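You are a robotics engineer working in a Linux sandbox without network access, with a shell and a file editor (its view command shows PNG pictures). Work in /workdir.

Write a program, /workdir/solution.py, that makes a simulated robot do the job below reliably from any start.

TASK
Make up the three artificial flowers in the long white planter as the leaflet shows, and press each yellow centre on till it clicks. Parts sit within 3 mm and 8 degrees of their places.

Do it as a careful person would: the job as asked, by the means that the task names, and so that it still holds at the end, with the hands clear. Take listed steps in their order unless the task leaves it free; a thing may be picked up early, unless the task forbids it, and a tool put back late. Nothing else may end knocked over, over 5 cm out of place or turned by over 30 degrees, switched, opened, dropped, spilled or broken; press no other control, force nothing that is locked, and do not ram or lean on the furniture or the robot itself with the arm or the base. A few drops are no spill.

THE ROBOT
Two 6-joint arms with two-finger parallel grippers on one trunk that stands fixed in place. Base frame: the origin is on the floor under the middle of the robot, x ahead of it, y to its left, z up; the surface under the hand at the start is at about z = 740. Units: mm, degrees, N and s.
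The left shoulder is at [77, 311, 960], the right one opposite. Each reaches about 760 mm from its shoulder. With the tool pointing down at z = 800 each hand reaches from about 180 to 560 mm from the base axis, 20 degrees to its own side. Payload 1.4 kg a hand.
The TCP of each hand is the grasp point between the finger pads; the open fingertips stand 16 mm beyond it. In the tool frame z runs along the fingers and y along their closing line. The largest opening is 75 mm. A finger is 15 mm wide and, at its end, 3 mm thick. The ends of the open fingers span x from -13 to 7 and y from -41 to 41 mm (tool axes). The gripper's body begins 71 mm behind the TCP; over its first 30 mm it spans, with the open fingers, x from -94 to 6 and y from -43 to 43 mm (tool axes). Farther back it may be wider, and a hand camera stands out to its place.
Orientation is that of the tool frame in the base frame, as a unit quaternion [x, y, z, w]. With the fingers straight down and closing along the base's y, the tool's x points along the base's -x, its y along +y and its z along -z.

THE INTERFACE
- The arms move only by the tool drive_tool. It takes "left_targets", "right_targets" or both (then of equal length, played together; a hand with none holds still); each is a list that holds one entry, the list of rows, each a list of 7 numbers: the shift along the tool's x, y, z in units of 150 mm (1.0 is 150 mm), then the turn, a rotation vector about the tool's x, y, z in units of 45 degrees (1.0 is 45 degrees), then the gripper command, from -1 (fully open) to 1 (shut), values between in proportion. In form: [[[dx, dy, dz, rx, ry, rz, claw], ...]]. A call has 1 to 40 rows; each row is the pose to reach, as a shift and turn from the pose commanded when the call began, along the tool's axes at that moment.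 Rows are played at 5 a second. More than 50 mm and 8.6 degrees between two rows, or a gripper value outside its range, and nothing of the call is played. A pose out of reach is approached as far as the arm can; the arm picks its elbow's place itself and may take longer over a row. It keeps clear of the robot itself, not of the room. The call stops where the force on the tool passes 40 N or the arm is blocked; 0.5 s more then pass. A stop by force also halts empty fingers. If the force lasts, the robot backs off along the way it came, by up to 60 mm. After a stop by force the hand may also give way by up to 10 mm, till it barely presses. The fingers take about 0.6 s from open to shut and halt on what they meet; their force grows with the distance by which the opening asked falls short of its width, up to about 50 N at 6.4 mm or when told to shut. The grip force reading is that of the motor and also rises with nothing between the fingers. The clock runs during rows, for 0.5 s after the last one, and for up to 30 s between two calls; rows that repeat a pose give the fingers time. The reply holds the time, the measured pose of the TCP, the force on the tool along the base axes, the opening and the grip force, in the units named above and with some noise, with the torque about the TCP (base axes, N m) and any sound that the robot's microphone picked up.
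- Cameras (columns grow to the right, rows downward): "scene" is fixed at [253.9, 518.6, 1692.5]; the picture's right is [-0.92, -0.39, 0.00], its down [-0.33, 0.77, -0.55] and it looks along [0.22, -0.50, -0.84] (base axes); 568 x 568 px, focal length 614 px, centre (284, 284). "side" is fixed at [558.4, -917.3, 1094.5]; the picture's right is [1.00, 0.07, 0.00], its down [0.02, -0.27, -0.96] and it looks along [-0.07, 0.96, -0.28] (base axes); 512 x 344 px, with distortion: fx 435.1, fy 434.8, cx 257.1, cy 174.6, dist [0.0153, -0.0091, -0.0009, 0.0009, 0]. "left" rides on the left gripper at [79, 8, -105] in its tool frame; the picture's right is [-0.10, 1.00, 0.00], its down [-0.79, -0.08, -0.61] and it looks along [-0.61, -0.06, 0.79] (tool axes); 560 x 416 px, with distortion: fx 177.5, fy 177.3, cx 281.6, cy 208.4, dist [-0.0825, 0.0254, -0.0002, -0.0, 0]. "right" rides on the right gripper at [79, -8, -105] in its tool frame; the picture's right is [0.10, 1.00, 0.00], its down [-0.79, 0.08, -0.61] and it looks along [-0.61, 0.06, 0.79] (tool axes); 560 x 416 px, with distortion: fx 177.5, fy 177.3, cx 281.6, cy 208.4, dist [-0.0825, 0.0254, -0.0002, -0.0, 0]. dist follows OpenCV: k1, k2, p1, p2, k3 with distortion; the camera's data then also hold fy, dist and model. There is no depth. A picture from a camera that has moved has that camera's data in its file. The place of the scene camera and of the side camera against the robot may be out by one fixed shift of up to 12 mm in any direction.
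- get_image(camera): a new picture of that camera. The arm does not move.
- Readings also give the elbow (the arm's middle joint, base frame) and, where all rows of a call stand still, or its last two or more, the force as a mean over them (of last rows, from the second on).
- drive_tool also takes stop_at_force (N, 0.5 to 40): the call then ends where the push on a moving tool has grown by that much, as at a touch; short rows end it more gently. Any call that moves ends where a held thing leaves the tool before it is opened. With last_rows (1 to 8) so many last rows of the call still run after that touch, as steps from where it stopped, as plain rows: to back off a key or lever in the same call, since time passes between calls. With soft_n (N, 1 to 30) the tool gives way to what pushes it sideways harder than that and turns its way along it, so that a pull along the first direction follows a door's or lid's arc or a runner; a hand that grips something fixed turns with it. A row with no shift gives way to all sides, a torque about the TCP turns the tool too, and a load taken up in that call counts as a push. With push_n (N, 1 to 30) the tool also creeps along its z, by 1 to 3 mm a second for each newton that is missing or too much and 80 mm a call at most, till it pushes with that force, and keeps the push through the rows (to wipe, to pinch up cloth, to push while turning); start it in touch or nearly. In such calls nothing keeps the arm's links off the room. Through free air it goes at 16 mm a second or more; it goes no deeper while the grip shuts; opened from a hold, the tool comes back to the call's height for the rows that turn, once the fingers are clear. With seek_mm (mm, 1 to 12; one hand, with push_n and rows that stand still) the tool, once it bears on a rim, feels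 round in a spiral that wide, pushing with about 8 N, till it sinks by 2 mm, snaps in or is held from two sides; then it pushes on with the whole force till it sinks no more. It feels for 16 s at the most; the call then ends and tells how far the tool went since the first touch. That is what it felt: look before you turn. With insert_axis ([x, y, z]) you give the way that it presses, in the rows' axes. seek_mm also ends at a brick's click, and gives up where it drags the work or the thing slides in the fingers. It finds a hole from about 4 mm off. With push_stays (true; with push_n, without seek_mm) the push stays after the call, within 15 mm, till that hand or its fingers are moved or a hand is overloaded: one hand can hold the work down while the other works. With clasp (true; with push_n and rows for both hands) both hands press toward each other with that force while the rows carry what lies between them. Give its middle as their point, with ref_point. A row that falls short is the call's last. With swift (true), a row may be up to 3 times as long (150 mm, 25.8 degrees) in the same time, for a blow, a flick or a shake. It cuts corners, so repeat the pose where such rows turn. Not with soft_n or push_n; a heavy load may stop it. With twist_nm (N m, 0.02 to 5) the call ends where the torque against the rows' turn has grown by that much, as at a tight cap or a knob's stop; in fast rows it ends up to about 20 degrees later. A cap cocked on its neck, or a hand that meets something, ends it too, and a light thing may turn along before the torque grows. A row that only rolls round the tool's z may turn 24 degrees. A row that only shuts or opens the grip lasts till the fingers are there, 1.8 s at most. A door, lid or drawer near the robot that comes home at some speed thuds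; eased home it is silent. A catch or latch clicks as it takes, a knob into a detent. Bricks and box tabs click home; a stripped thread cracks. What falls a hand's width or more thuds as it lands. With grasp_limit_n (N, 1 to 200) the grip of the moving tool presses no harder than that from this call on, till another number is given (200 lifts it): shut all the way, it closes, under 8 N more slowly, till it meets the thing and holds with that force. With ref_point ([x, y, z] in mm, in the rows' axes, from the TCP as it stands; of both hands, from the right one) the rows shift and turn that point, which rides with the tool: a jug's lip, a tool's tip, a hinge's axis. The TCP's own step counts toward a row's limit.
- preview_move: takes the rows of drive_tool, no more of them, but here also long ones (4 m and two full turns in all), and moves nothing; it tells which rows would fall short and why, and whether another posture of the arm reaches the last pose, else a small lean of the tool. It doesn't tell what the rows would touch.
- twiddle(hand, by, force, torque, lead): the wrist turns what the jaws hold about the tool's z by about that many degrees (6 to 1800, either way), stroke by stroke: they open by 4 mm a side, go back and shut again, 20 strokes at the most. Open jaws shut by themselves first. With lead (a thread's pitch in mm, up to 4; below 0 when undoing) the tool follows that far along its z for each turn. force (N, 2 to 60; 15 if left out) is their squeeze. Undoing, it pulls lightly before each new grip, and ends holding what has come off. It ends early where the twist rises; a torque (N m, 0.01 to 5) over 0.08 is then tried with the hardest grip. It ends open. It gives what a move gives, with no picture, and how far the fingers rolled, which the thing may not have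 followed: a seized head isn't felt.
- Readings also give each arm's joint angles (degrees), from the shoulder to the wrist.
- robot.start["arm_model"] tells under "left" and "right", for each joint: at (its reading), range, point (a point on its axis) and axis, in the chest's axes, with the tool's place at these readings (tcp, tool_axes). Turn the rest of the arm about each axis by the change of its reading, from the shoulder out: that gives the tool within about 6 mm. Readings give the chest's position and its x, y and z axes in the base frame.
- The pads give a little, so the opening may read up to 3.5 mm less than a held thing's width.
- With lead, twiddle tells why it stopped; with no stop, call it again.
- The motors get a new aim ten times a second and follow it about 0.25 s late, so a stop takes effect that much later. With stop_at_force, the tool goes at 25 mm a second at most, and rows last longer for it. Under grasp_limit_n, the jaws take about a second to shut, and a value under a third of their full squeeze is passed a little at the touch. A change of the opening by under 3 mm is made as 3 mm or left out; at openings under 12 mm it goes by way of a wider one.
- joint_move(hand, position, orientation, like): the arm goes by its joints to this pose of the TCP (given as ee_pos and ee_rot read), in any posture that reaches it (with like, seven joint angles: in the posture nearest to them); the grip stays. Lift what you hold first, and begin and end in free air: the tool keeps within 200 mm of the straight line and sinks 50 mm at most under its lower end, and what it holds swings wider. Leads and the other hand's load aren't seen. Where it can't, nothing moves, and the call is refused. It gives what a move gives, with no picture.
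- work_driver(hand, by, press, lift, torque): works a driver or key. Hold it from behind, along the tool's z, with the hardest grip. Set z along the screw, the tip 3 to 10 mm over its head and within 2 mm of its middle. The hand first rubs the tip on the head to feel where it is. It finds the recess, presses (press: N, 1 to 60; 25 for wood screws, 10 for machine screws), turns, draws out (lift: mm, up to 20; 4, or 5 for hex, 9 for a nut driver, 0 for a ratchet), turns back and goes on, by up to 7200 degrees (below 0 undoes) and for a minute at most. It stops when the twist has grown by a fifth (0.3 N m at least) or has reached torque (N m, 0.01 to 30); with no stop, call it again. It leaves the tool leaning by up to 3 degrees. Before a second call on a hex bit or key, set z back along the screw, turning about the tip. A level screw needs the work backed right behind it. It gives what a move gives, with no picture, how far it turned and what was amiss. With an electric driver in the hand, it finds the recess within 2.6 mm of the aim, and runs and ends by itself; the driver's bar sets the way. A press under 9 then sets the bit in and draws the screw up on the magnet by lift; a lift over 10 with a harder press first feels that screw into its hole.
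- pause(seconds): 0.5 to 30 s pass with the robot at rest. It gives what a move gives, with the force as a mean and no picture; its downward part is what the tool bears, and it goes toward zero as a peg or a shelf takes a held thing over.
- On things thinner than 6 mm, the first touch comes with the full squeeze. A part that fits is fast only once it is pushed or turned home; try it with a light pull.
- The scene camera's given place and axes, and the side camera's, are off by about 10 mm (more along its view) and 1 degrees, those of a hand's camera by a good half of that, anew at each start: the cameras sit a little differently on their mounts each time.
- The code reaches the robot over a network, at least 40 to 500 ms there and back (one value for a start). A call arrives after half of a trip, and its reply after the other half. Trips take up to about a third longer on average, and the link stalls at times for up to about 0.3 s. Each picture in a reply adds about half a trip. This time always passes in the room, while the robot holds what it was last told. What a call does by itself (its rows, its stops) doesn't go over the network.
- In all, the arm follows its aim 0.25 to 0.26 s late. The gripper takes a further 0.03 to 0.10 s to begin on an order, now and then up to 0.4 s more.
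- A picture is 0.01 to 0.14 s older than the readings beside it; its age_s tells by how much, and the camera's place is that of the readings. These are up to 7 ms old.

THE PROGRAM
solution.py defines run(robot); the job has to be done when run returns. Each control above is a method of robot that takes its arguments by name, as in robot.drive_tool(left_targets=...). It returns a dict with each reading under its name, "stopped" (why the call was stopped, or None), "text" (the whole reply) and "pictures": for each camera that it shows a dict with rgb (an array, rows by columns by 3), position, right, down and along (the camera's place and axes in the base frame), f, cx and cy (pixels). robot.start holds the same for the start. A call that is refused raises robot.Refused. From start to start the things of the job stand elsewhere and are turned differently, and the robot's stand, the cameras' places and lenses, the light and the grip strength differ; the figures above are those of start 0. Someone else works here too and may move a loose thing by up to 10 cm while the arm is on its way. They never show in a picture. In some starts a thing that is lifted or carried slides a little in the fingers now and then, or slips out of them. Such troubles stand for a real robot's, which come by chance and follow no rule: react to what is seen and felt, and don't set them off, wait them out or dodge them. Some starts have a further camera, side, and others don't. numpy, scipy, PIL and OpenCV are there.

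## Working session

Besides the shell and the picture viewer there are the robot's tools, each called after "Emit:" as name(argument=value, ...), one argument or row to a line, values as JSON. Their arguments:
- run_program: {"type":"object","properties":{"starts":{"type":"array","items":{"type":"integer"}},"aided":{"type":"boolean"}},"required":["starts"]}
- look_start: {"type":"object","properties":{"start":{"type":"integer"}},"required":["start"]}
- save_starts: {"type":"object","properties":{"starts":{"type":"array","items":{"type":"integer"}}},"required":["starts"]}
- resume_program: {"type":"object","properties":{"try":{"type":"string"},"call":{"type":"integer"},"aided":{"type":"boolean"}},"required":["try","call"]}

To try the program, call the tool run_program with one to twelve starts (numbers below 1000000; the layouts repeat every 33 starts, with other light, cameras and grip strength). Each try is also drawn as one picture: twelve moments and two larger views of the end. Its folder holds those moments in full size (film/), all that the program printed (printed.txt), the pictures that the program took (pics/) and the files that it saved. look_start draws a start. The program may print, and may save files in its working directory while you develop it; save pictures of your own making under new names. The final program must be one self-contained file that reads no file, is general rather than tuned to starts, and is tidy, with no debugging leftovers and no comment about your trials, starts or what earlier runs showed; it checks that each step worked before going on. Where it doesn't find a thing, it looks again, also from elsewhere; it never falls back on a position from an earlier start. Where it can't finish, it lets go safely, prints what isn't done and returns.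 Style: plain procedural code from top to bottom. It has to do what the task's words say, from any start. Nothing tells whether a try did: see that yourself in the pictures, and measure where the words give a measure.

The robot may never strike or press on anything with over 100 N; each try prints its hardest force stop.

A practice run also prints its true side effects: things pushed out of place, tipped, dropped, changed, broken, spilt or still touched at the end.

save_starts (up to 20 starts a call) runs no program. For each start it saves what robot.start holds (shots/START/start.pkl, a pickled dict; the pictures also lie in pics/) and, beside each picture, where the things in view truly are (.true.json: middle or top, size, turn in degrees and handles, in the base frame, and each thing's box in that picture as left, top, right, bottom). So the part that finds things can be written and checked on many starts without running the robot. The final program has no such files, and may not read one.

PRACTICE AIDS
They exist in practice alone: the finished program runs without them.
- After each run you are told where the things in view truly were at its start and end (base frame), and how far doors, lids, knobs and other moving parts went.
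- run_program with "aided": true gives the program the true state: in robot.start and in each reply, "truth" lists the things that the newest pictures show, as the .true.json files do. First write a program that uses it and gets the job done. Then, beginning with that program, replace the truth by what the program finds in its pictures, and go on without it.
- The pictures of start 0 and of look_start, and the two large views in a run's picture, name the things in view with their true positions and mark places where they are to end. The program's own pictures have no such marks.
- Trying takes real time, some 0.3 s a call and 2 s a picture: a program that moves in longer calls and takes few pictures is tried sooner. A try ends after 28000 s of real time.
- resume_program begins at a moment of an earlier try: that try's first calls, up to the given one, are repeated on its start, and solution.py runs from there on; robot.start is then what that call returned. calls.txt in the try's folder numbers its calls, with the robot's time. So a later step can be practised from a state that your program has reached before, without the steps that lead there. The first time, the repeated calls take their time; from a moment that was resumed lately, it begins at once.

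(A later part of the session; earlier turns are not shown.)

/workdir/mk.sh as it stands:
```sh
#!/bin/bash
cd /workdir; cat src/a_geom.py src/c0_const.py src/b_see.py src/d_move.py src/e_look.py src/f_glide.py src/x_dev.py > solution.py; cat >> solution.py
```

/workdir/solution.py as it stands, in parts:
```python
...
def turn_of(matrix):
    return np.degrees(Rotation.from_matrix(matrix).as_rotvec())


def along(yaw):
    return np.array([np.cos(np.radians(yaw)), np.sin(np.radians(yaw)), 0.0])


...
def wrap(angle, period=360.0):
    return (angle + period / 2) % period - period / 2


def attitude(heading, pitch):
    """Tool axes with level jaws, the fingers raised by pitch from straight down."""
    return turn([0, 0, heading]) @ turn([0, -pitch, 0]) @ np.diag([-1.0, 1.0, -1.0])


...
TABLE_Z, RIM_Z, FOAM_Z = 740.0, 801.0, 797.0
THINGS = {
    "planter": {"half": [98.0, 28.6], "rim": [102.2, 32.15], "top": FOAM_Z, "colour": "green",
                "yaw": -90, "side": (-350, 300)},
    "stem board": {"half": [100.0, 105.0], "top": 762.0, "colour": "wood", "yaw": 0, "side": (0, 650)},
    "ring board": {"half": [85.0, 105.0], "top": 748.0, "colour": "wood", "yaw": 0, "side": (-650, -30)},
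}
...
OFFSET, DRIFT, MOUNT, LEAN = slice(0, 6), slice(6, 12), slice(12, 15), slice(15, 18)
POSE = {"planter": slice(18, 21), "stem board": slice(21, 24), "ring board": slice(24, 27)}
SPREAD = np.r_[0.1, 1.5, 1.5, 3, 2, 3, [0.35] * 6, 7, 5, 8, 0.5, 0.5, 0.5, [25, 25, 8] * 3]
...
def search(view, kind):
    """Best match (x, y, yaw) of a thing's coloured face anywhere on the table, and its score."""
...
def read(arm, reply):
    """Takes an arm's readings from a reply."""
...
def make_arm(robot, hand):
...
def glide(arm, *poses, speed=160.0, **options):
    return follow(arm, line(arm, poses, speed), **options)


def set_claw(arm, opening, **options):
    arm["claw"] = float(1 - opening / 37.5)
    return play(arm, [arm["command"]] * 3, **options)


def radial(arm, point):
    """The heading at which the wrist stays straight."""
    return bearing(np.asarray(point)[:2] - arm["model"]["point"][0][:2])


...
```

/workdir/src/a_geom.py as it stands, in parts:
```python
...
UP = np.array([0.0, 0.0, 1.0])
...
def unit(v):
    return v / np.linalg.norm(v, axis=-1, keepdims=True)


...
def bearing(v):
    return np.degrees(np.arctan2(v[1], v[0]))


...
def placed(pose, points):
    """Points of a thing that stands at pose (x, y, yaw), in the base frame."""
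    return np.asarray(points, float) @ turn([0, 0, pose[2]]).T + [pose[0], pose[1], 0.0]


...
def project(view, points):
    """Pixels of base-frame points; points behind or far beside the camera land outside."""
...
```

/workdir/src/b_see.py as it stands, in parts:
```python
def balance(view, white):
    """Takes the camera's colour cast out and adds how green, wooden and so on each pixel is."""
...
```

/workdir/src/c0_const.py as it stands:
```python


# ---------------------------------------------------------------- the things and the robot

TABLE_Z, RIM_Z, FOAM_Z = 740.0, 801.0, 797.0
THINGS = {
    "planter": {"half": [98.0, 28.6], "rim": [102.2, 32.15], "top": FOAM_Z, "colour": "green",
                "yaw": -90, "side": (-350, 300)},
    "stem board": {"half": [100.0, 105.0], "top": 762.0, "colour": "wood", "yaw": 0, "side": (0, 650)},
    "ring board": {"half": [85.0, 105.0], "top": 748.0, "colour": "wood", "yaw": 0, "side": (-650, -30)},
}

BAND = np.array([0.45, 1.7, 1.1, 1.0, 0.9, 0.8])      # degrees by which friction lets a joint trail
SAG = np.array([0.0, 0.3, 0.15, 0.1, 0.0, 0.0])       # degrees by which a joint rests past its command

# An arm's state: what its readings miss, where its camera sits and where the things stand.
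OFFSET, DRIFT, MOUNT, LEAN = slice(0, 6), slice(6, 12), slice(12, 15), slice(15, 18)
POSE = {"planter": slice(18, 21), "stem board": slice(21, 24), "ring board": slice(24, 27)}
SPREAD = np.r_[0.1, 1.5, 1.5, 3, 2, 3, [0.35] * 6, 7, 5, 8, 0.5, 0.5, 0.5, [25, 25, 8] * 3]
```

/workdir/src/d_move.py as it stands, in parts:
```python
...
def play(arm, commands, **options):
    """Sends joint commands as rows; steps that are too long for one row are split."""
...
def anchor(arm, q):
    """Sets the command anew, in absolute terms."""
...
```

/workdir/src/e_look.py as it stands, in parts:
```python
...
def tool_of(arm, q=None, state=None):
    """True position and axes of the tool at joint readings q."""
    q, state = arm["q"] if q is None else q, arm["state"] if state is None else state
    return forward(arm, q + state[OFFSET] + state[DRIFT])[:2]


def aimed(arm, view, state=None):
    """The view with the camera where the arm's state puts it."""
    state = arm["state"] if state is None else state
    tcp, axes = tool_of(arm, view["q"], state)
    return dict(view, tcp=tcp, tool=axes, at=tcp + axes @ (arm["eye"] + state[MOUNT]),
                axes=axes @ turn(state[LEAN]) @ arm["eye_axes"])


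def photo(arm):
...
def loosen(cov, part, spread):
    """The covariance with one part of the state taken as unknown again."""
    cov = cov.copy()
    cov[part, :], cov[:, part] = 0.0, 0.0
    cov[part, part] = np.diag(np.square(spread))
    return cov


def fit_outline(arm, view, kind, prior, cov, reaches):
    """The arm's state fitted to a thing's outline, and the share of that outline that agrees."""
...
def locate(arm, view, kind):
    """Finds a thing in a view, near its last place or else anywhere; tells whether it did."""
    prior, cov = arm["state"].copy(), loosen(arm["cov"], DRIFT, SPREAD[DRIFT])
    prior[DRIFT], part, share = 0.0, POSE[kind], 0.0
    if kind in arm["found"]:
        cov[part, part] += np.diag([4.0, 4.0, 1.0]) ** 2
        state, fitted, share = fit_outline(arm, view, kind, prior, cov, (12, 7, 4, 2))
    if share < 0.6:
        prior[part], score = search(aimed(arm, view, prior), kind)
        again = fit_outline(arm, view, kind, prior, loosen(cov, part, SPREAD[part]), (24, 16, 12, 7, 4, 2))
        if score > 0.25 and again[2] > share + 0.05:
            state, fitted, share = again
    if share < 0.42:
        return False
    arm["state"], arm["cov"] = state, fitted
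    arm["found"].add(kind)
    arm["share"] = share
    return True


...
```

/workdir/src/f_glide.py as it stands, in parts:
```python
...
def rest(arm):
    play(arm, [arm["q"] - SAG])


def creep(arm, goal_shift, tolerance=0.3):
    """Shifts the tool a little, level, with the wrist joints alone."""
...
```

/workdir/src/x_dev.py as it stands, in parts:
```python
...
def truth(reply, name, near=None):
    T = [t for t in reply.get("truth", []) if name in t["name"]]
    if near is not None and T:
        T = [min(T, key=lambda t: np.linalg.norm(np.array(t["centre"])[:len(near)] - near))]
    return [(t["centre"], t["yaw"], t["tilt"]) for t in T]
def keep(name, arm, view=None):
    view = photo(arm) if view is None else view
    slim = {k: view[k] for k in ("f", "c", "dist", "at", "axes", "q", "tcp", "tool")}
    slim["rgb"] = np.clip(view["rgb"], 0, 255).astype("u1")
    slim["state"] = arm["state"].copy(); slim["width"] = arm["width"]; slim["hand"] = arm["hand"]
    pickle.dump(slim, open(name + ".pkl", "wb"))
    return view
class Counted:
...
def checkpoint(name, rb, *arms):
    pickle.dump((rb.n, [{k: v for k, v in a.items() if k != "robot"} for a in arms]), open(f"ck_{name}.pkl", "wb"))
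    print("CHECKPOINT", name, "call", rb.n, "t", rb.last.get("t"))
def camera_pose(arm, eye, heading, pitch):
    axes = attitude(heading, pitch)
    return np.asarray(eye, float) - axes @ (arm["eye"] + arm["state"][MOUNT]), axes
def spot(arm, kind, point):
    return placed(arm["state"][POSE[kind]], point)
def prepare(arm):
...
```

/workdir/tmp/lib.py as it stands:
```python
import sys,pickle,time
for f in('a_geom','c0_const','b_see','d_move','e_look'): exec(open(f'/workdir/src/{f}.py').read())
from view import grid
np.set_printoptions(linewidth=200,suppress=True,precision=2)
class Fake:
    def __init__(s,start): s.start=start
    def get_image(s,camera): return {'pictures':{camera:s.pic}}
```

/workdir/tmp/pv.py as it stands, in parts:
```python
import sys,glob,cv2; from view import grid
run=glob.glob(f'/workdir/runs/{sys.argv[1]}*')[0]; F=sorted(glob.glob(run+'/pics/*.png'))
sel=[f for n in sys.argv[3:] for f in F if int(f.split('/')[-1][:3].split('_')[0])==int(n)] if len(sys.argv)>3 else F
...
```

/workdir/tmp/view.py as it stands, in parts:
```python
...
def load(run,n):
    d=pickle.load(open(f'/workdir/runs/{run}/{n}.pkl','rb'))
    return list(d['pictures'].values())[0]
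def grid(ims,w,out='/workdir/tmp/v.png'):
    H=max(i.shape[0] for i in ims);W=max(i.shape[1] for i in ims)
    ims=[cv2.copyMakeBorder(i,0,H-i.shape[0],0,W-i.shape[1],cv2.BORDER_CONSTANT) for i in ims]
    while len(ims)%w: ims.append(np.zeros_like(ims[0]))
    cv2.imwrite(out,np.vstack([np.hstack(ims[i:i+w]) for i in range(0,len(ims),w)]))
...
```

View /workdir/tmp/v.png

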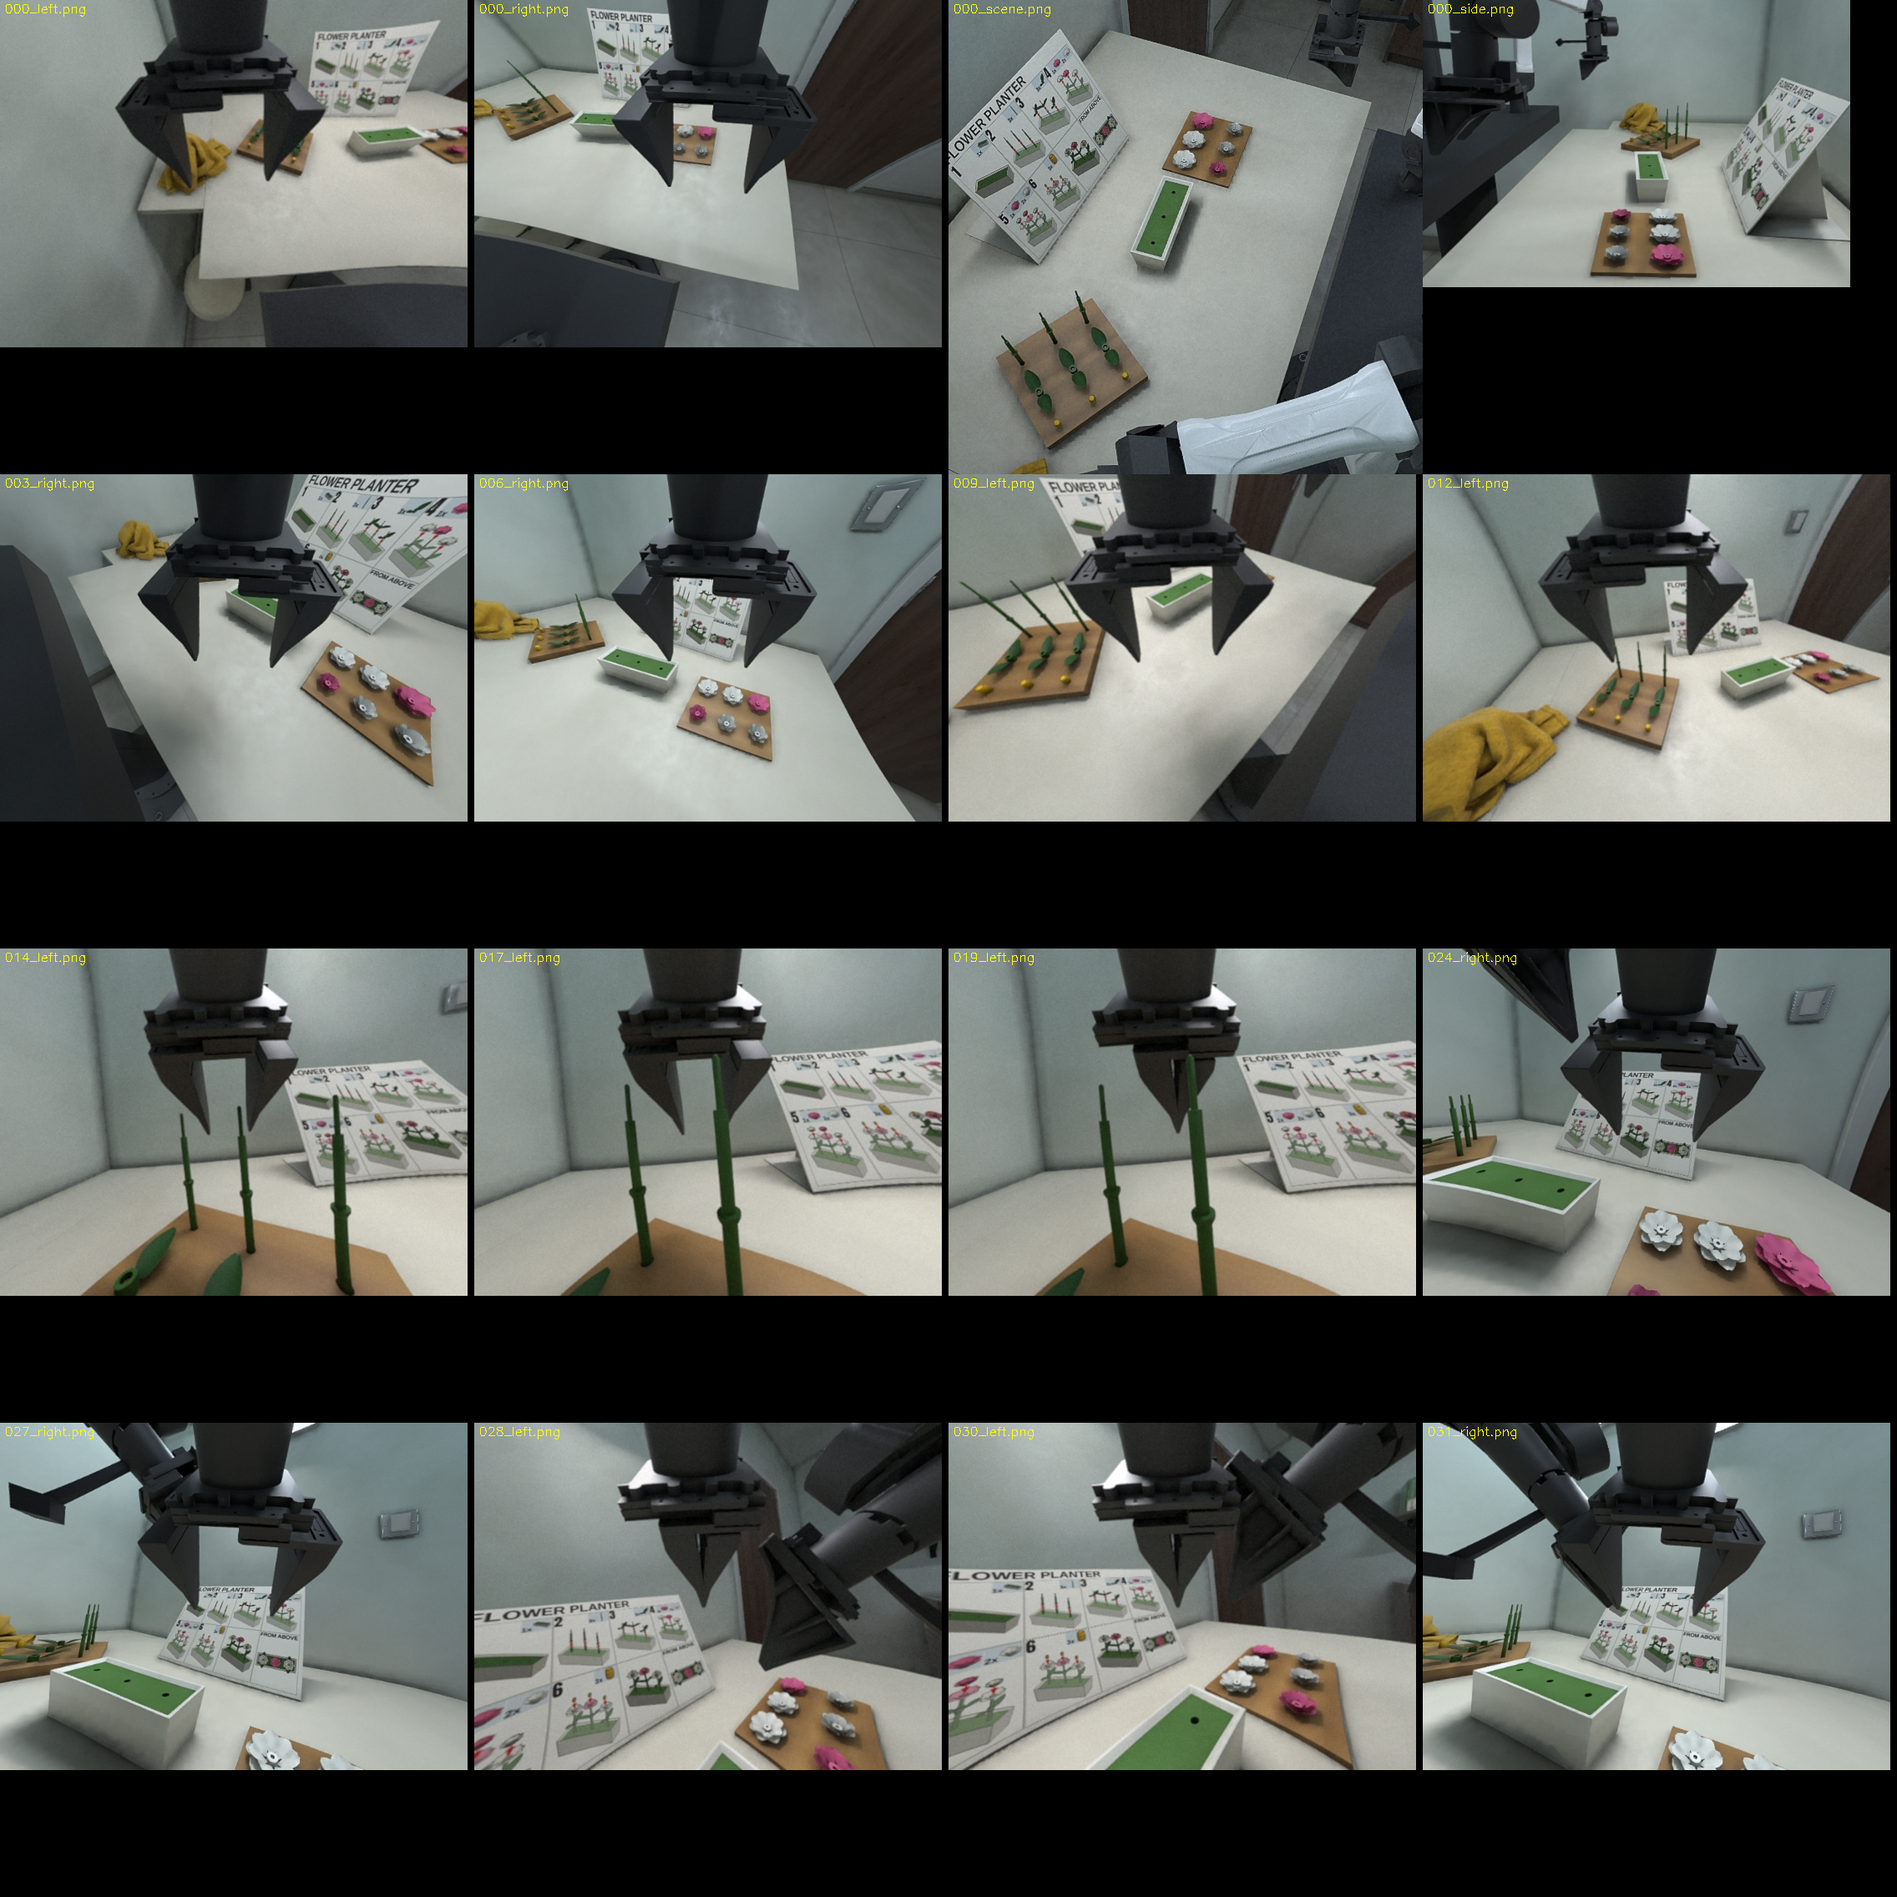

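```bash
cd /workdir; python - <<'E'
s=open('src/e_look.py').read()
s=s.replace('''        prior[part], score = search(aimed(arm, view, prior), kind)
        again = fit_outline(arm, view, kind, prior, loosen(cov, part, SPREAD[part]), (24, 16, 12, 7, 4, 2))
''','''        prior[part], score = search(aimed(arm, view, prior), kind)
        cov = loosen(cov, part, SPREAD[part])
        prior[part] = fit_outline(arm, view, kind, prior, cov, (24, 16, 12))[0][part]
        prior[part.stop - 1] = THINGS[kind]["yaw"] + wrap(prior[part.stop - 1] - THINGS[kind]["yaw"], 90)
        again = fit_outline(arm, view, kind, prior, cov, (20, 12, 7, 4, 2))
''')
open('src/e_look.py','w').write(s)
s=open('src/x_dev.py').read()
s+='''
def restore(robot, run, name):
    n, arms = pickle.loads(CK)
    rb = Counted(robot, n)
    for a in arms: a["robot"] = rb
    return rb, *arms
def see(arm, kind, name=None):
    v = photo(arm); ok = locate(arm, v, kind); v = aimed(arm, v)
    print(arm["hand"], kind, ok, "%.2f" % arm.get("share", 0), arm["state"][POSE[kind]], arm["state"][DRIFT])
    if name: keep(name, arm, v)
    return v
def watch(arm, target, view_dir, dist, dz, off, pitch):
    pose = camera_pose(arm, target - dist * along(view_dir) + [0, 0, dz], view_dir - arm["side"] * -off, pitch)
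    arm["claw"] = 0.9
    return glide(arm, pose)
'''
open('src/x_dev.py','w').write(s)
E
cat > ck.sh <<'E'
#!/bin/bash
# appends a checkpoint of an earlier try to solution.py
python - "$1" "$2" >> /workdir/solution.py <<'P'
import sys,glob
print("CK =",repr(open(glob.glob(f'/workdir/runs/{sys.argv[1]}*')[0]+f'/ck_{sys.argv[2]}.pkl','rb').read()))
P
E
chmod +x ck.sh; ./mk.sh <<'E'
def run(robot):
    rb=Counted(robot); L=make_arm(rb,'left'); R=make_arm(rb,'right')
    prepare(R); prepare(L); checkpoint('a',rb,L,R)
    p=spot(L,'stem board',[60,-70,848]); h=radial(L,p); A=attitude(h,55); L['claw']=0.0
    glide(L,(p-150*along(h)+[0,0,30],A)); see(L,'stem board','s_hover'); p=spot(L,'stem board',[60,-70,848])
    glide(L,(p-50*along(h),A),(p,A),speed=70); print('at',tool_of(L)[0]-p, turn_of(tool_of(L)[1]@A.T))
    keep('s_at',L)
    print(truth(rb.last,'stem',p)); r=set_claw(L,0); print(L['width'],r['left_grip_force'],truth(r,'stem',p),tool_of(L)[0]-p); keep('s_shut',L)
    p=tool_of(L)[0]
    r=glide(L,(p+[0,0,30],A),speed=40); print(L['width'],truth(r,'stem',p))
    hole=spot(L,'planter',[70,0,FOAM_Z]); h=radial(L,hole); B=attitude(h,55)
    r=glide(L,(p+[0,0,100],A),(hole+[0,0,104+25]-60*along(h),B)); print(L['width'],truth(r,'stem',hole))
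    see(L,'planter','s_high'); hole=spot(L,'planter',[70,0,FOAM_Z])
    watch(R,spot(R,'planter',[70,0,FOAM_Z]),h+80,240,150,40,45)
    r=glide(L,(hole+[0,0,104+8],B),speed=50); see(L,'planter','s_low'); hole=spot(L,'planter',[70,0,FOAM_Z]); print(tool_of(L)[0]-hole,truth(r,'stem',hole),truth(rb.last,'planter'))
    see(R,'planter','s_wlow')
    checkpoint('b',rb,L,R)
E
```

```text
(no output)
```

Emit:
run_program(
  starts=[0],
  aided=true,
)

```text
start 0: the program ran to its end; ended at 38 s after 23 calls; force stops 0; side effects: fl stem2 is still touched; picture: runs/011_start0/film.png
truly, at the start (base frame, mm): flower planter middle [531.0, -54.0, 770.0], turned -84.0 degrees; flower stem middle [647.0, 336.0, 819.0], turned 60.0 degrees; leaf collar middle [587.0, 371.0, 772.0], turned -30.0 degrees; large petal ring middle [570.0, -323.0, 756.0], turned 93.0 degrees; small petal ring middle [489.0, -398.0, 757.0], turned 93.0 degrees; flower stem middle [612.0, 275.0, 819.0], turned 60.0 degrees; leaf collar middle [551.0, 310.0, 772.0], turned -30.0 degrees; large petal ring middle [574.0, -393.0, 756.0], turned 93.0 degrees; small petal ring middle [482.0, -258.0, 757.0], turned 93.0 degrees; flower stem middle [576.0, 215.0, 819.0], turned 60.0 degrees; leaf collar middle [516.0, 250.0, 772.0], turned -30.0 degrees; large petal ring middle [567.0, -253.0, 756.0], turned 93.0 degrees; small petal ring middle [485.0, -328.0, 757.0], turned 93.0 degrees; flower centre middle [528.0, 405.0, 770.0], turned 60.0 degrees; flower centre middle [493.0, 345.0, 770.0], turned 60.0 degrees; flower centre middle [457.0, 285.0, 770.0], turned 60.0 degrees
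truly, at the end (base frame, mm): flower planter middle [531.0, -54.0, 770.0], turned -84.0 degrees; flower stem middle [647.0, 336.0, 819.0], turned 60.0 degrees; leaf collar middle [587.0, 371.0, 772.0], turned -30.0 degrees; large petal ring middle [570.0, -323.0, 756.0], turned 93.0 degrees; small petal ring middle [489.0, -398.0, 757.0], turned 93.0 degrees; flower stem middle [612.0, 275.0, 819.0], turned 60.0 degrees; leaf collar middle [552.0, 310.0, 772.0], turned -30.0 degrees; large petal ring middle [574.0, -393.0, 756.0], turned 93.0 degrees; small petal ring middle [482.0, -258.0, 757.0], turned 93.0 degrees; flower stem middle [543.0, -129.0, 876.0], turned 30.0 degrees; leaf collar middle [516.0, 250.0, 772.0], turned -30.0 degrees; large petal ring middle [567.0, -253.0, 756.0], turned 93.0 degrees; small petal ring middle [485.0, -328.0, 757.0], turned 93.0 degrees; flower centre middle [528.0, 405.0, 770.0], turned 60.0 degrees; flower centre middle [493.0, 345.0, 770.0], turned 60.0 degrees; flower centre middle [458.0, 285.0, 770.0], turned 60.0 degrees
mount True [ 4.5  0.4 -9.   0.1  0.  -0.1]
[True, True] [ 0.  -0.1 -0.4  0.7  3.7 -3.7] [ 558.1  -71.1  -86.3    0.     0.     0.   529.2 -345.9    0.3]
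mount True [ 7.6 -2.4 -3.4 -0.   0.1  0.2]
[True, True] [ 0.  -0.4 -0.6 -2.4 -0.9 -1.1] [543.  -76.8 -88.5 576.9 292.6 -34.2   0.    0.    0. ]
CHECKPOINT a call 10 t None
left stem board True 0.78 [575.1 301.5 -30.9] [-0.   0.2  0.3  0.3 -0.1  0.2]
at [ 0.4 -0.9  0.4] [-0.3 -0.2  0.3]
[([576.0, 215.0, 819.0], 60.0, 0)]
5.4 50.3 [([576.0, 214.0, 820.0], 60.0, 1)] [ 0.7 -0.2  0.3]
5.4 [([578.0, 213.0, 851.0], 59.0, 1)]
5.4 [([508.0, -92.0, 894.0], 29.0, 1)]
left planter True 0.97 [547.2 -68.3 -85.4] [ 0.   0.3  0.1  0.1 -0.1 -0. ]
left planter True 0.98 [545.  -65.  -85.4] [ 0.   0.3  0.1  0.1 -0.1  0.1]
[  3.7  -3.3 112.2] [([543.0, -129.0, 876.0], 30.0, 1)] [([531.0, -54.0, 770.0], -84.0, 0)]
right planter True 0.98 [542.5 -68.2 -85.7] [-0.   0.2 -0.  -0.   0.1 -0. ]
CHECKPOINT b call 23 t None
```

```bash
cd /workdir/tmp; cat > kv.py <<'E'
import sys,glob,cv2,pickle; from view import grid
run=glob.glob(f'/workdir/runs/{sys.argv[1]}*')[0]; ims=[]
for n in sys.argv[3:]:
    im=pickle.load(open(f'{run}/{n}.pkl','rb'))['rgb'][::-1,::-1,::-1].copy(); cv2.putText(im,n,(5,15),0,.5,(0,255,255),1); ims.append(im)
grid(ims,int(sys.argv[2]))
E
python kv.py 011 3 s_hover s_at s_shut s_high s_low s_wlow
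```

```text
(no output)
```

View /workdir/tmp/v.png

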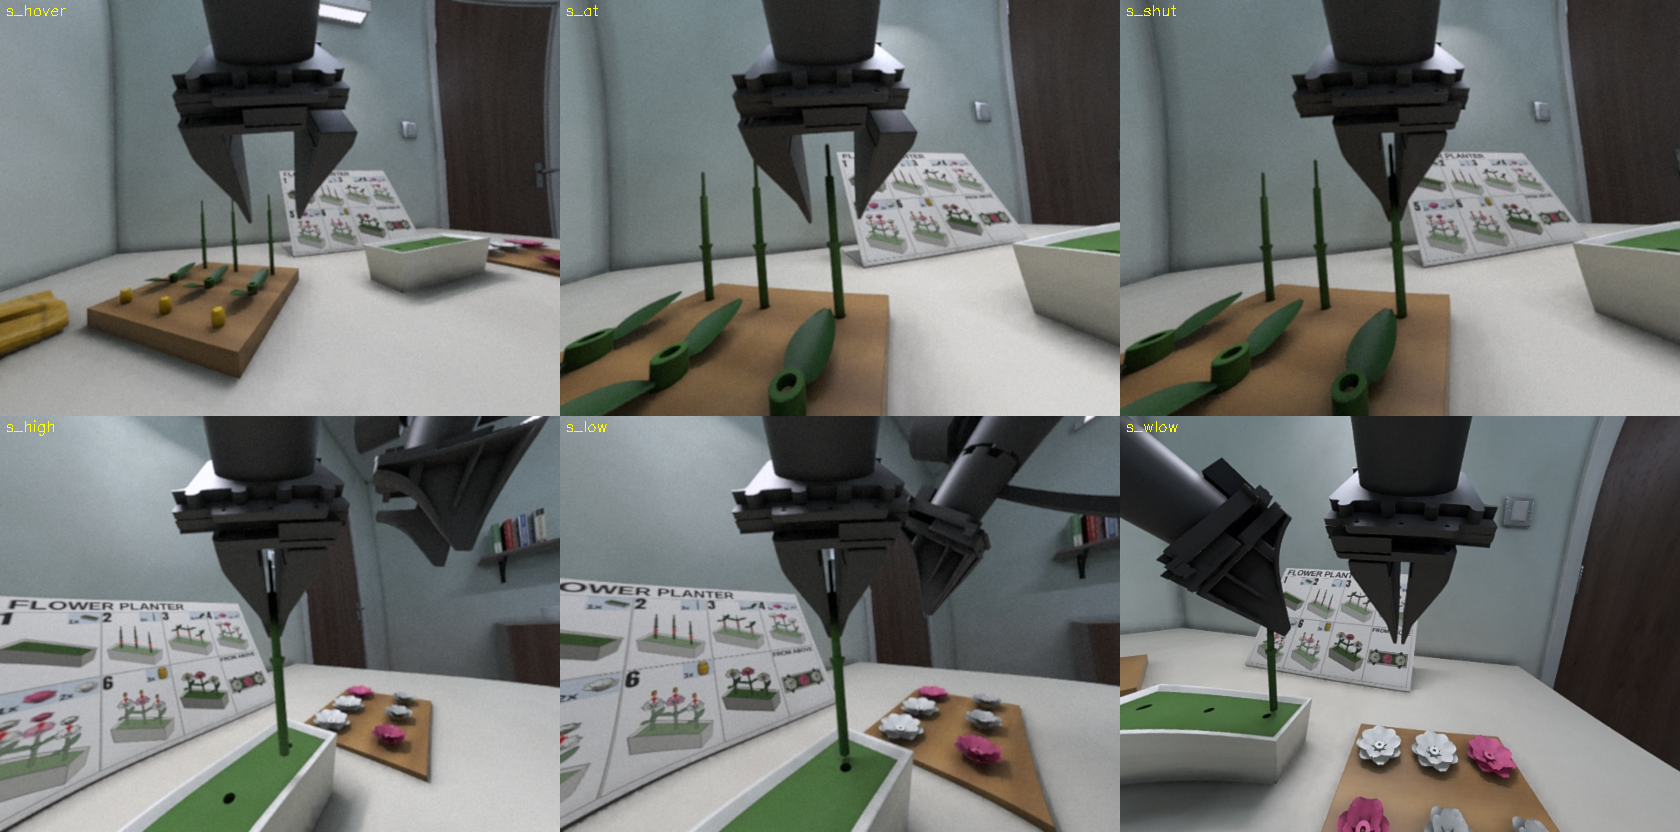

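```bash
cd /workdir; ./mk.sh <<'E'
def run(robot):
    rb,L,R=restore(robot,'011','b')
    hole=np.array([538.3,-123.6])
    for k in range(3):
        r=play(L,[L['command']]); c=np.array(truth(r,'stem',hole)[0][0]); print('stem',truth(r,'stem',hole),'tool',tool_of(L)[0])
        if np.linalg.norm(c[:2]-hole)<.9: break
        if k==0: p,A=tool_of(L); glide(L,(p+np.r_[hole-c[:2],3],A),speed=20)
        else: print('n',creep(L,np.r_[hole-c[:2],0]))
    see(L,'planter','a0'); see(R,'planter','w0')
    p,A=tool_of(L)
    for d in(10,16,24,32,40,48,56):
        r=glide(L,(p-[0,0,d],A),speed=20); print(d,tool_of(L)[0]-p,truth(r,'stem',hole),truth(r,'planter'),L['force'],r['stopped'],L['width'])
        if d in(16,56): keep(f'a{d}',L); keep(f'w{d}',R)
        if tool_of(L)[0][2]-p[2]+d>9: break
    rest(L); r=set_claw(L,30); print(truth(r,'stem',hole))
    p,A=tool_of(L); r=glide(L,(p-60*along(bearing(A[:,2]))+[0,0,30],A)); print(truth(r,'stem',hole)); keep('a_end',L); keep('w_end',R)
    checkpoint('c',rb,L,R)
E
./ck.sh 011 b
```

```text
(no output)
```

Emit:
resume_program(
  try="011_start0",
  call=23,
  aided=true,
)

```text
start 0: the program ran to its end; ended at 72 s after 25 calls; force stops 0; side effects: none; picture: runs/012_start0/film.png
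truly, at the start (base frame, mm): flower planter middle [531.0, -54.0, 770.0], turned -84.0 degrees; flower stem middle [647.0, 336.0, 819.0], turned 60.0 degrees; leaf collar middle [587.0, 371.0, 772.0], turned -30.0 degrees; large petal ring middle [570.0, -323.0, 756.0], turned 93.0 degrees; small petal ring middle [489.0, -398.0, 757.0], turned 93.0 degrees; flower stem middle [612.0, 275.0, 819.0], turned 60.0 degrees; leaf collar middle [551.0, 310.0, 772.0], turned -30.0 degrees; large petal ring middle [574.0, -393.0, 756.0], turned 93.0 degrees; small petal ring middle [482.0, -258.0, 757.0], turned 93.0 degrees; flower stem middle [576.0, 215.0, 819.0], turned 60.0 degrees; leaf collar middle [516.0, 250.0, 772.0], turned -30.0 degrees; large petal ring middle [567.0, -253.0, 756.0], turned 93.0 degrees; small petal ring middle [485.0, -328.0, 757.0], turned 93.0 degrees; flower centre middle [528.0, 405.0, 770.0], turned 60.0 degrees; flower centre middle [493.0, 345.0, 770.0], turned 60.0 degrees; flower centre middle [457.0, 285.0, 770.0], turned 60.0 degrees
truly, at the end (base frame, mm): flower planter middle [531.0, -54.0, 770.0], turned -84.0 degrees; flower stem middle [647.0, 336.0, 819.0], turned 60.0 degrees; leaf collar middle [587.0, 371.0, 772.0], turned -30.0 degrees; large petal ring middle [570.0, -323.0, 756.0], turned 93.0 degrees; small petal ring middle [489.0, -398.0, 757.0], turned 93.0 degrees; flower stem middle [612.0, 275.0, 819.0], turned 60.0 degrees; leaf collar middle [552.0, 310.0, 772.0], turned -30.0 degrees; large petal ring middle [574.0, -393.0, 756.0], turned 93.0 degrees; small petal ring middle [482.0, -258.0, 757.0], turned 93.0 degrees; flower stem middle [563.0, -192.0, 746.0], turned -77.0 degrees; leaf collar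 middle [516.0, 250.0, 772.0], turned -30.0 degrees; large petal ring middle [567.0, -253.0, 756.0], turned 93.0 degrees; small petal ring middle [485.0, -328.0, 757.0], turned 93.0 degrees; flower centre middle [528.0, 405.0, 770.0], turned 60.0 degrees; flower centre middle [493.0, 345.0, 770.0], turned 60.0 degrees; flower centre middle [458.0, 285.0, 770.0], turned 60.0 degrees
stem [([543.0, -129.0, 876.0], 30.0, 1)] tool [ 554.2 -137.9  909.4]
stem [([537.0, -124.0, 875.0], 30.0, 1)] tool [ 549.3 -132.2  907.4]
n 9
stem [([539.0, -124.0, 877.0], 31.0, 1)] tool [ 550.9 -131.7  909.9]
left planter True 0.96 [545.7 -63.8 -85.4] [ 0.1  0.2  0.2  0.1 -0.   0. ]
right planter True 0.98 [540.9 -67.9 -85.5] [-0.   0.1  0.1  0.   0.   0. ]
10 [ 1.1 -0.6 -6. ] [([540.0, -124.0, 872.0], 31.0, 1)] [([531.0, -54.0, 770.0], -84.0, 0)] [-0.9  1.5 -0.5] None 5.4
16 [ 2.9 -2.6 -5.9] [([542.0, -127.0, 872.0], 31.0, 1)] [([531.0, -54.0, 770.0], -84.0, 0)] [-0.9  1.   0.2] None 5.4
[([593.0, -176.0, 814.0], 44.0, 80)]
[([563.0, -192.0, 746.0], -77.0, 88)]
CHECKPOINT c call 48 t None
```

```bash
cd /workdir/tmp; cat > zv.py <<'E'
from lib import *
import glob
def loadv(run,n):
    v=pickle.load(open(glob.glob(f'/workdir/runs/{run}*')[0]+f'/{n}.pkl','rb')); v['rgb']=v['rgb'].astype('f4'); v['soft']=cv2.GaussianBlur(v['rgb'],(0,0),.8); balance(v,np.ones(3)); return v
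def front(v,c,half=(20,20),res=.125,gain=1.0,img=None):
    d=c-v['at']; e=unit(np.cross(d,UP)); u=unit(np.cross(e,d))
    x,y=np.meshgrid(np.arange(-half[0],half[0],res),np.arange(half[1],-half[1],-res)); px=project(v,c+x[...,None]*e+y[...,None]*u).astype('f4')
    return np.clip(cv2.remap(v['rgb'] if img is None else img,px[...,0],px[...,1],cv2.INTER_CUBIC)[...,::-1]*gain,0,255).astype('u1').copy()
E
python - <<'E'
from zv import *
ims=[]
for n in('a0','w0','a16','w16'):
    v=loadv('012',n); ims.append(front(v,placed(v['state'][18:21],[70,0,FOAM_Z+10]),(24,34),gain=1.5))
grid(ims,4)
E
```

```text
(no output)
```

View /workdir/tmp/v.png

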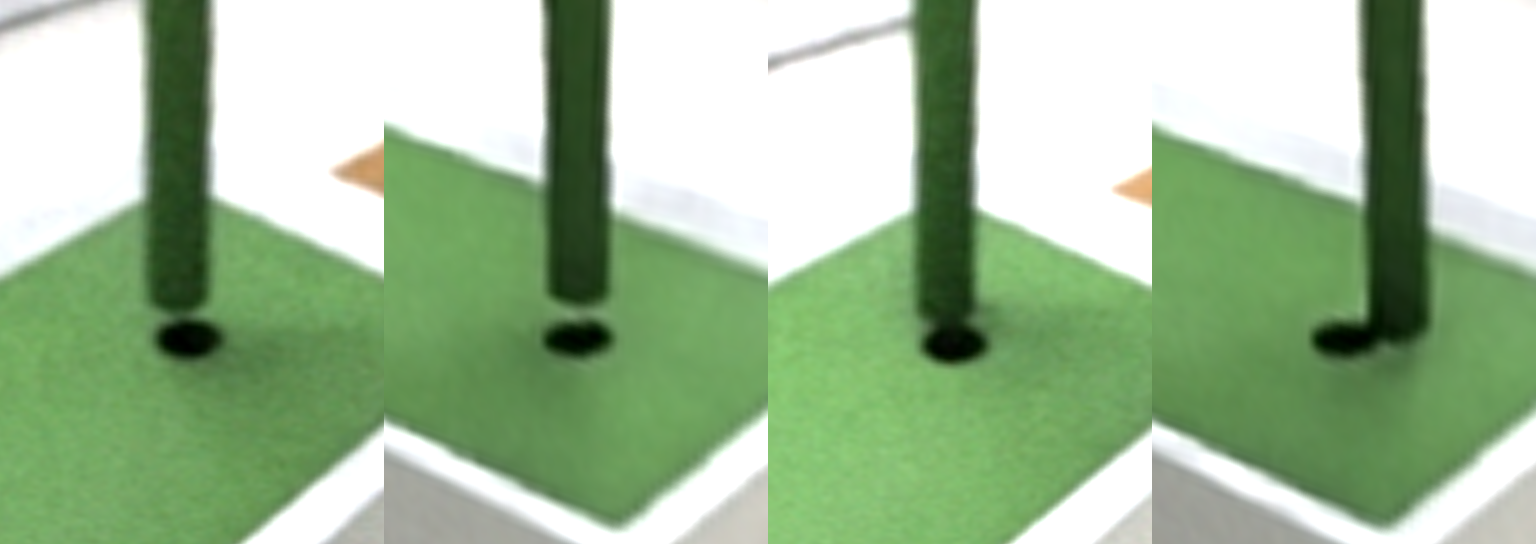

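```bash
cd /workdir; ./mk.sh <<'E'
def seek(L,n,mm):
    A=tool_of(L)[1]; t=time.time()
    r=L['robot'].drive_tool(**{L['hand']+'_targets':[[[0,0,0,0,0,0,L['claw']]]*3]},push_n=n,seek_mm=mm,insert_axis=(-UP@A).tolist()); read(L,r)
    print(r['text'].split('\n')[0:2],r['t'],'%.1f'%(time.time()-t)); return r
def run(robot):
    rb,L,R=restore(robot,'011','b')
    hole=np.array([538.3,-123.6]); A=tool_of(L)[1]
    for off in([1.5,0],[0,1.5],[-1.5,0],[0,-1.5],[2.5,2],[0,0]):
        for k in range(3):
            r=play(L,[L['command']]); c=np.array(truth(r,'stem',hole)[0][0]); d=np.r_[hole+off-c[:2],875-c[2]]
            if np.linalg.norm(d[:2])<1.1 and k: break
            p=tool_of(L)[0]; glide(L,(p+d+[0,0,8],A),(p+d,A),speed=25)
        print(off,'stem',truth(r,'stem',hole),'tool',tool_of(L)[0]); p=tool_of(L)[0]
        r=seek(L,6,4); print('  ->',truth(r,'stem',hole),truth(r,'planter'),tool_of(L)[0]-p,L['force'])
        if truth(r,'stem',hole)[0][0][2]<860: keep('in_a',L); keep('in_w',R)
        now=tool_of(L)[0]; L['command']=L['q'].copy(); glide(L,(np.r_[now[:2],p[2]+12],A),speed=40); anchor(L,L['q']-SAG)
E
./ck.sh 011 b
```

```text
(no output)
```

Emit:
resume_program(
  try="011_start0",
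  call=23,
  aided=true,
)

```text
start 0: the program ran to its end; ended at 205 s after 58 calls; force stops 0; side effects: fl stem2 is still touched; picture: runs/013_start0/film.png
truly, at the start (base frame, mm): flower planter middle [531.0, -54.0, 770.0], turned -84.0 degrees; flower stem middle [647.0, 336.0, 819.0], turned 60.0 degrees; leaf collar middle [587.0, 371.0, 772.0], turned -30.0 degrees; large petal ring middle [570.0, -323.0, 756.0], turned 93.0 degrees; small petal ring middle [489.0, -398.0, 757.0], turned 93.0 degrees; flower stem middle [612.0, 275.0, 819.0], turned 60.0 degrees; leaf collar middle [551.0, 310.0, 772.0], turned -30.0 degrees; large petal ring middle [574.0, -393.0, 756.0], turned 93.0 degrees; small petal ring middle [482.0, -258.0, 757.0], turned 93.0 degrees; flower stem middle [576.0, 215.0, 819.0], turned 60.0 degrees; leaf collar middle [516.0, 250.0, 772.0], turned -30.0 degrees; large petal ring middle [567.0, -253.0, 756.0], turned 93.0 degrees; small petal ring middle [485.0, -328.0, 757.0], turned 93.0 degrees; flower centre middle [528.0, 405.0, 770.0], turned 60.0 degrees; flower centre middle [493.0, 345.0, 770.0], turned 60.0 degrees; flower centre middle [457.0, 285.0, 770.0], turned 60.0 degrees
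truly, at the end (base frame, mm): flower planter middle [527.0, -51.0, 770.0], turned -88.0 degrees; flower stem middle [647.0, 336.0, 819.0], turned 60.0 degrees; leaf collar middle [587.0, 371.0, 772.0], turned -30.0 degrees; large petal ring middle [570.0, -323.0, 756.0], turned 93.0 degrees; small petal ring middle [489.0, -398.0, 757.0], turned 93.0 degrees; flower stem middle [612.0, 275.0, 819.0], turned 60.0 degrees; leaf collar middle [552.0, 310.0, 772.0], turned -30.0 degrees; large petal ring middle [574.0, -393.0, 756.0], turned 93.0 degrees; small petal ring middle [482.0, -258.0, 757.0], turned 93.0 degrees; flower stem middle [552.0, -136.0, 871.0], turned 32.0 degrees; leaf collar middle [516.0, 250.0, 772.0], turned -30.0 degrees; large petal ring middle [567.0, -253.0, 756.0], turned 93.0 degrees; small petal ring middle [485.0, -328.0, 757.0], turned 93.0 degrees; flower centre middle [528.0, 405.0, 770.0], turned 60.0 degrees; flower centre middle [493.0, 345.0, 770.0], turned 60.0 degrees; flower centre middle [458.0, 285.0, 770.0], turned 60.0 degrees
[1.5, 0] stem [([538.0, -124.0, 871.0], 30.0, 1)] tool [ 551.2 -131.5  902.5]
['t: 59.2', 'left_ee_pos: [552.0, -127.5, 853.9]'] 59.2 17.7
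  -> [([543.0, -127.0, 829.0], 30.0, 0)] [([534.0, -57.0, 770.0], -83.0, 0)] [  4.2  -2.8 -41.6] [-2.1  0.7  5.9]
[0, 1.5] stem [([538.0, -122.0, 872.0], 30.0, 3)] tool [ 550.9 -131.1  904.5]
['t: 80.3', 'left_ee_pos: [552.1, -127.9, 853.7]'] 80.3 17.8
  -> [([543.0, -127.0, 829.0], 30.0, 0)] [([534.0, -57.0, 770.0], -83.0, 0)] [  4.5  -3.6 -43.7] [-1.1  0.2  5.7]
[-1.5, 0] stem [([534.0, -120.0, 863.0], 30.0, 2)] tool [ 546.5 -130.4  899.1]
['t: 108.4', 'left_ee_pos: [551.2, -129.3, 853.9]'] 108.4 24.7
  -> [([543.0, -127.0, 829.0], 30.0, 0)] [([535.0, -57.0, 770.0], -84.0, 0)] [  8.1  -5.7 -38.2] [-1.   1.2  6. ]
[0, -1.5] stem [([539.0, -125.0, 877.0], 30.0, 3)] tool [ 551.8 -134.1  909.7]
['t: 132.6', 'left_ee_pos: [552.6, -129.7, 853.9]'] 132.6 20.6
  -> [([544.0, -128.0, 829.0], 30.0, 1)] [([536.0, -58.0, 770.0], -84.0, 0)] [  4.2  -2.4 -48.7] [-0.9  1.5  6.2]
[2.5, 2] stem [([540.0, -124.0, 872.0], 30.0, 0)] tool [ 554.5 -128.7  904.4]
['t: 167.7', 'left_ee_pos: [553.9, -133.1, 893.6]'] 167.7 32.9
  -> [([551.0, -131.0, 871.0], 32.0, 9)] [([532.0, -54.0, 770.0], -87.0, 0)] [  1.7 -10.3  -2.7] [ 5.  -3.4  5. ]
[0, 0] stem [([537.0, -124.0, 877.0], 32.0, 6)] tool [ 550.7 -132.1  906.2]
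['t: 201.8', 'left_ee_pos: [559.6, -135.4, 893.7]'] 201.8 32.1
  -> [([551.0, -136.0, 871.0], 32.0, 4)] [([527.0, -51.0, 770.0], -88.0, 0)] [11.4 -9.4 -4.5] [-9.4  6.7  5.6]
```

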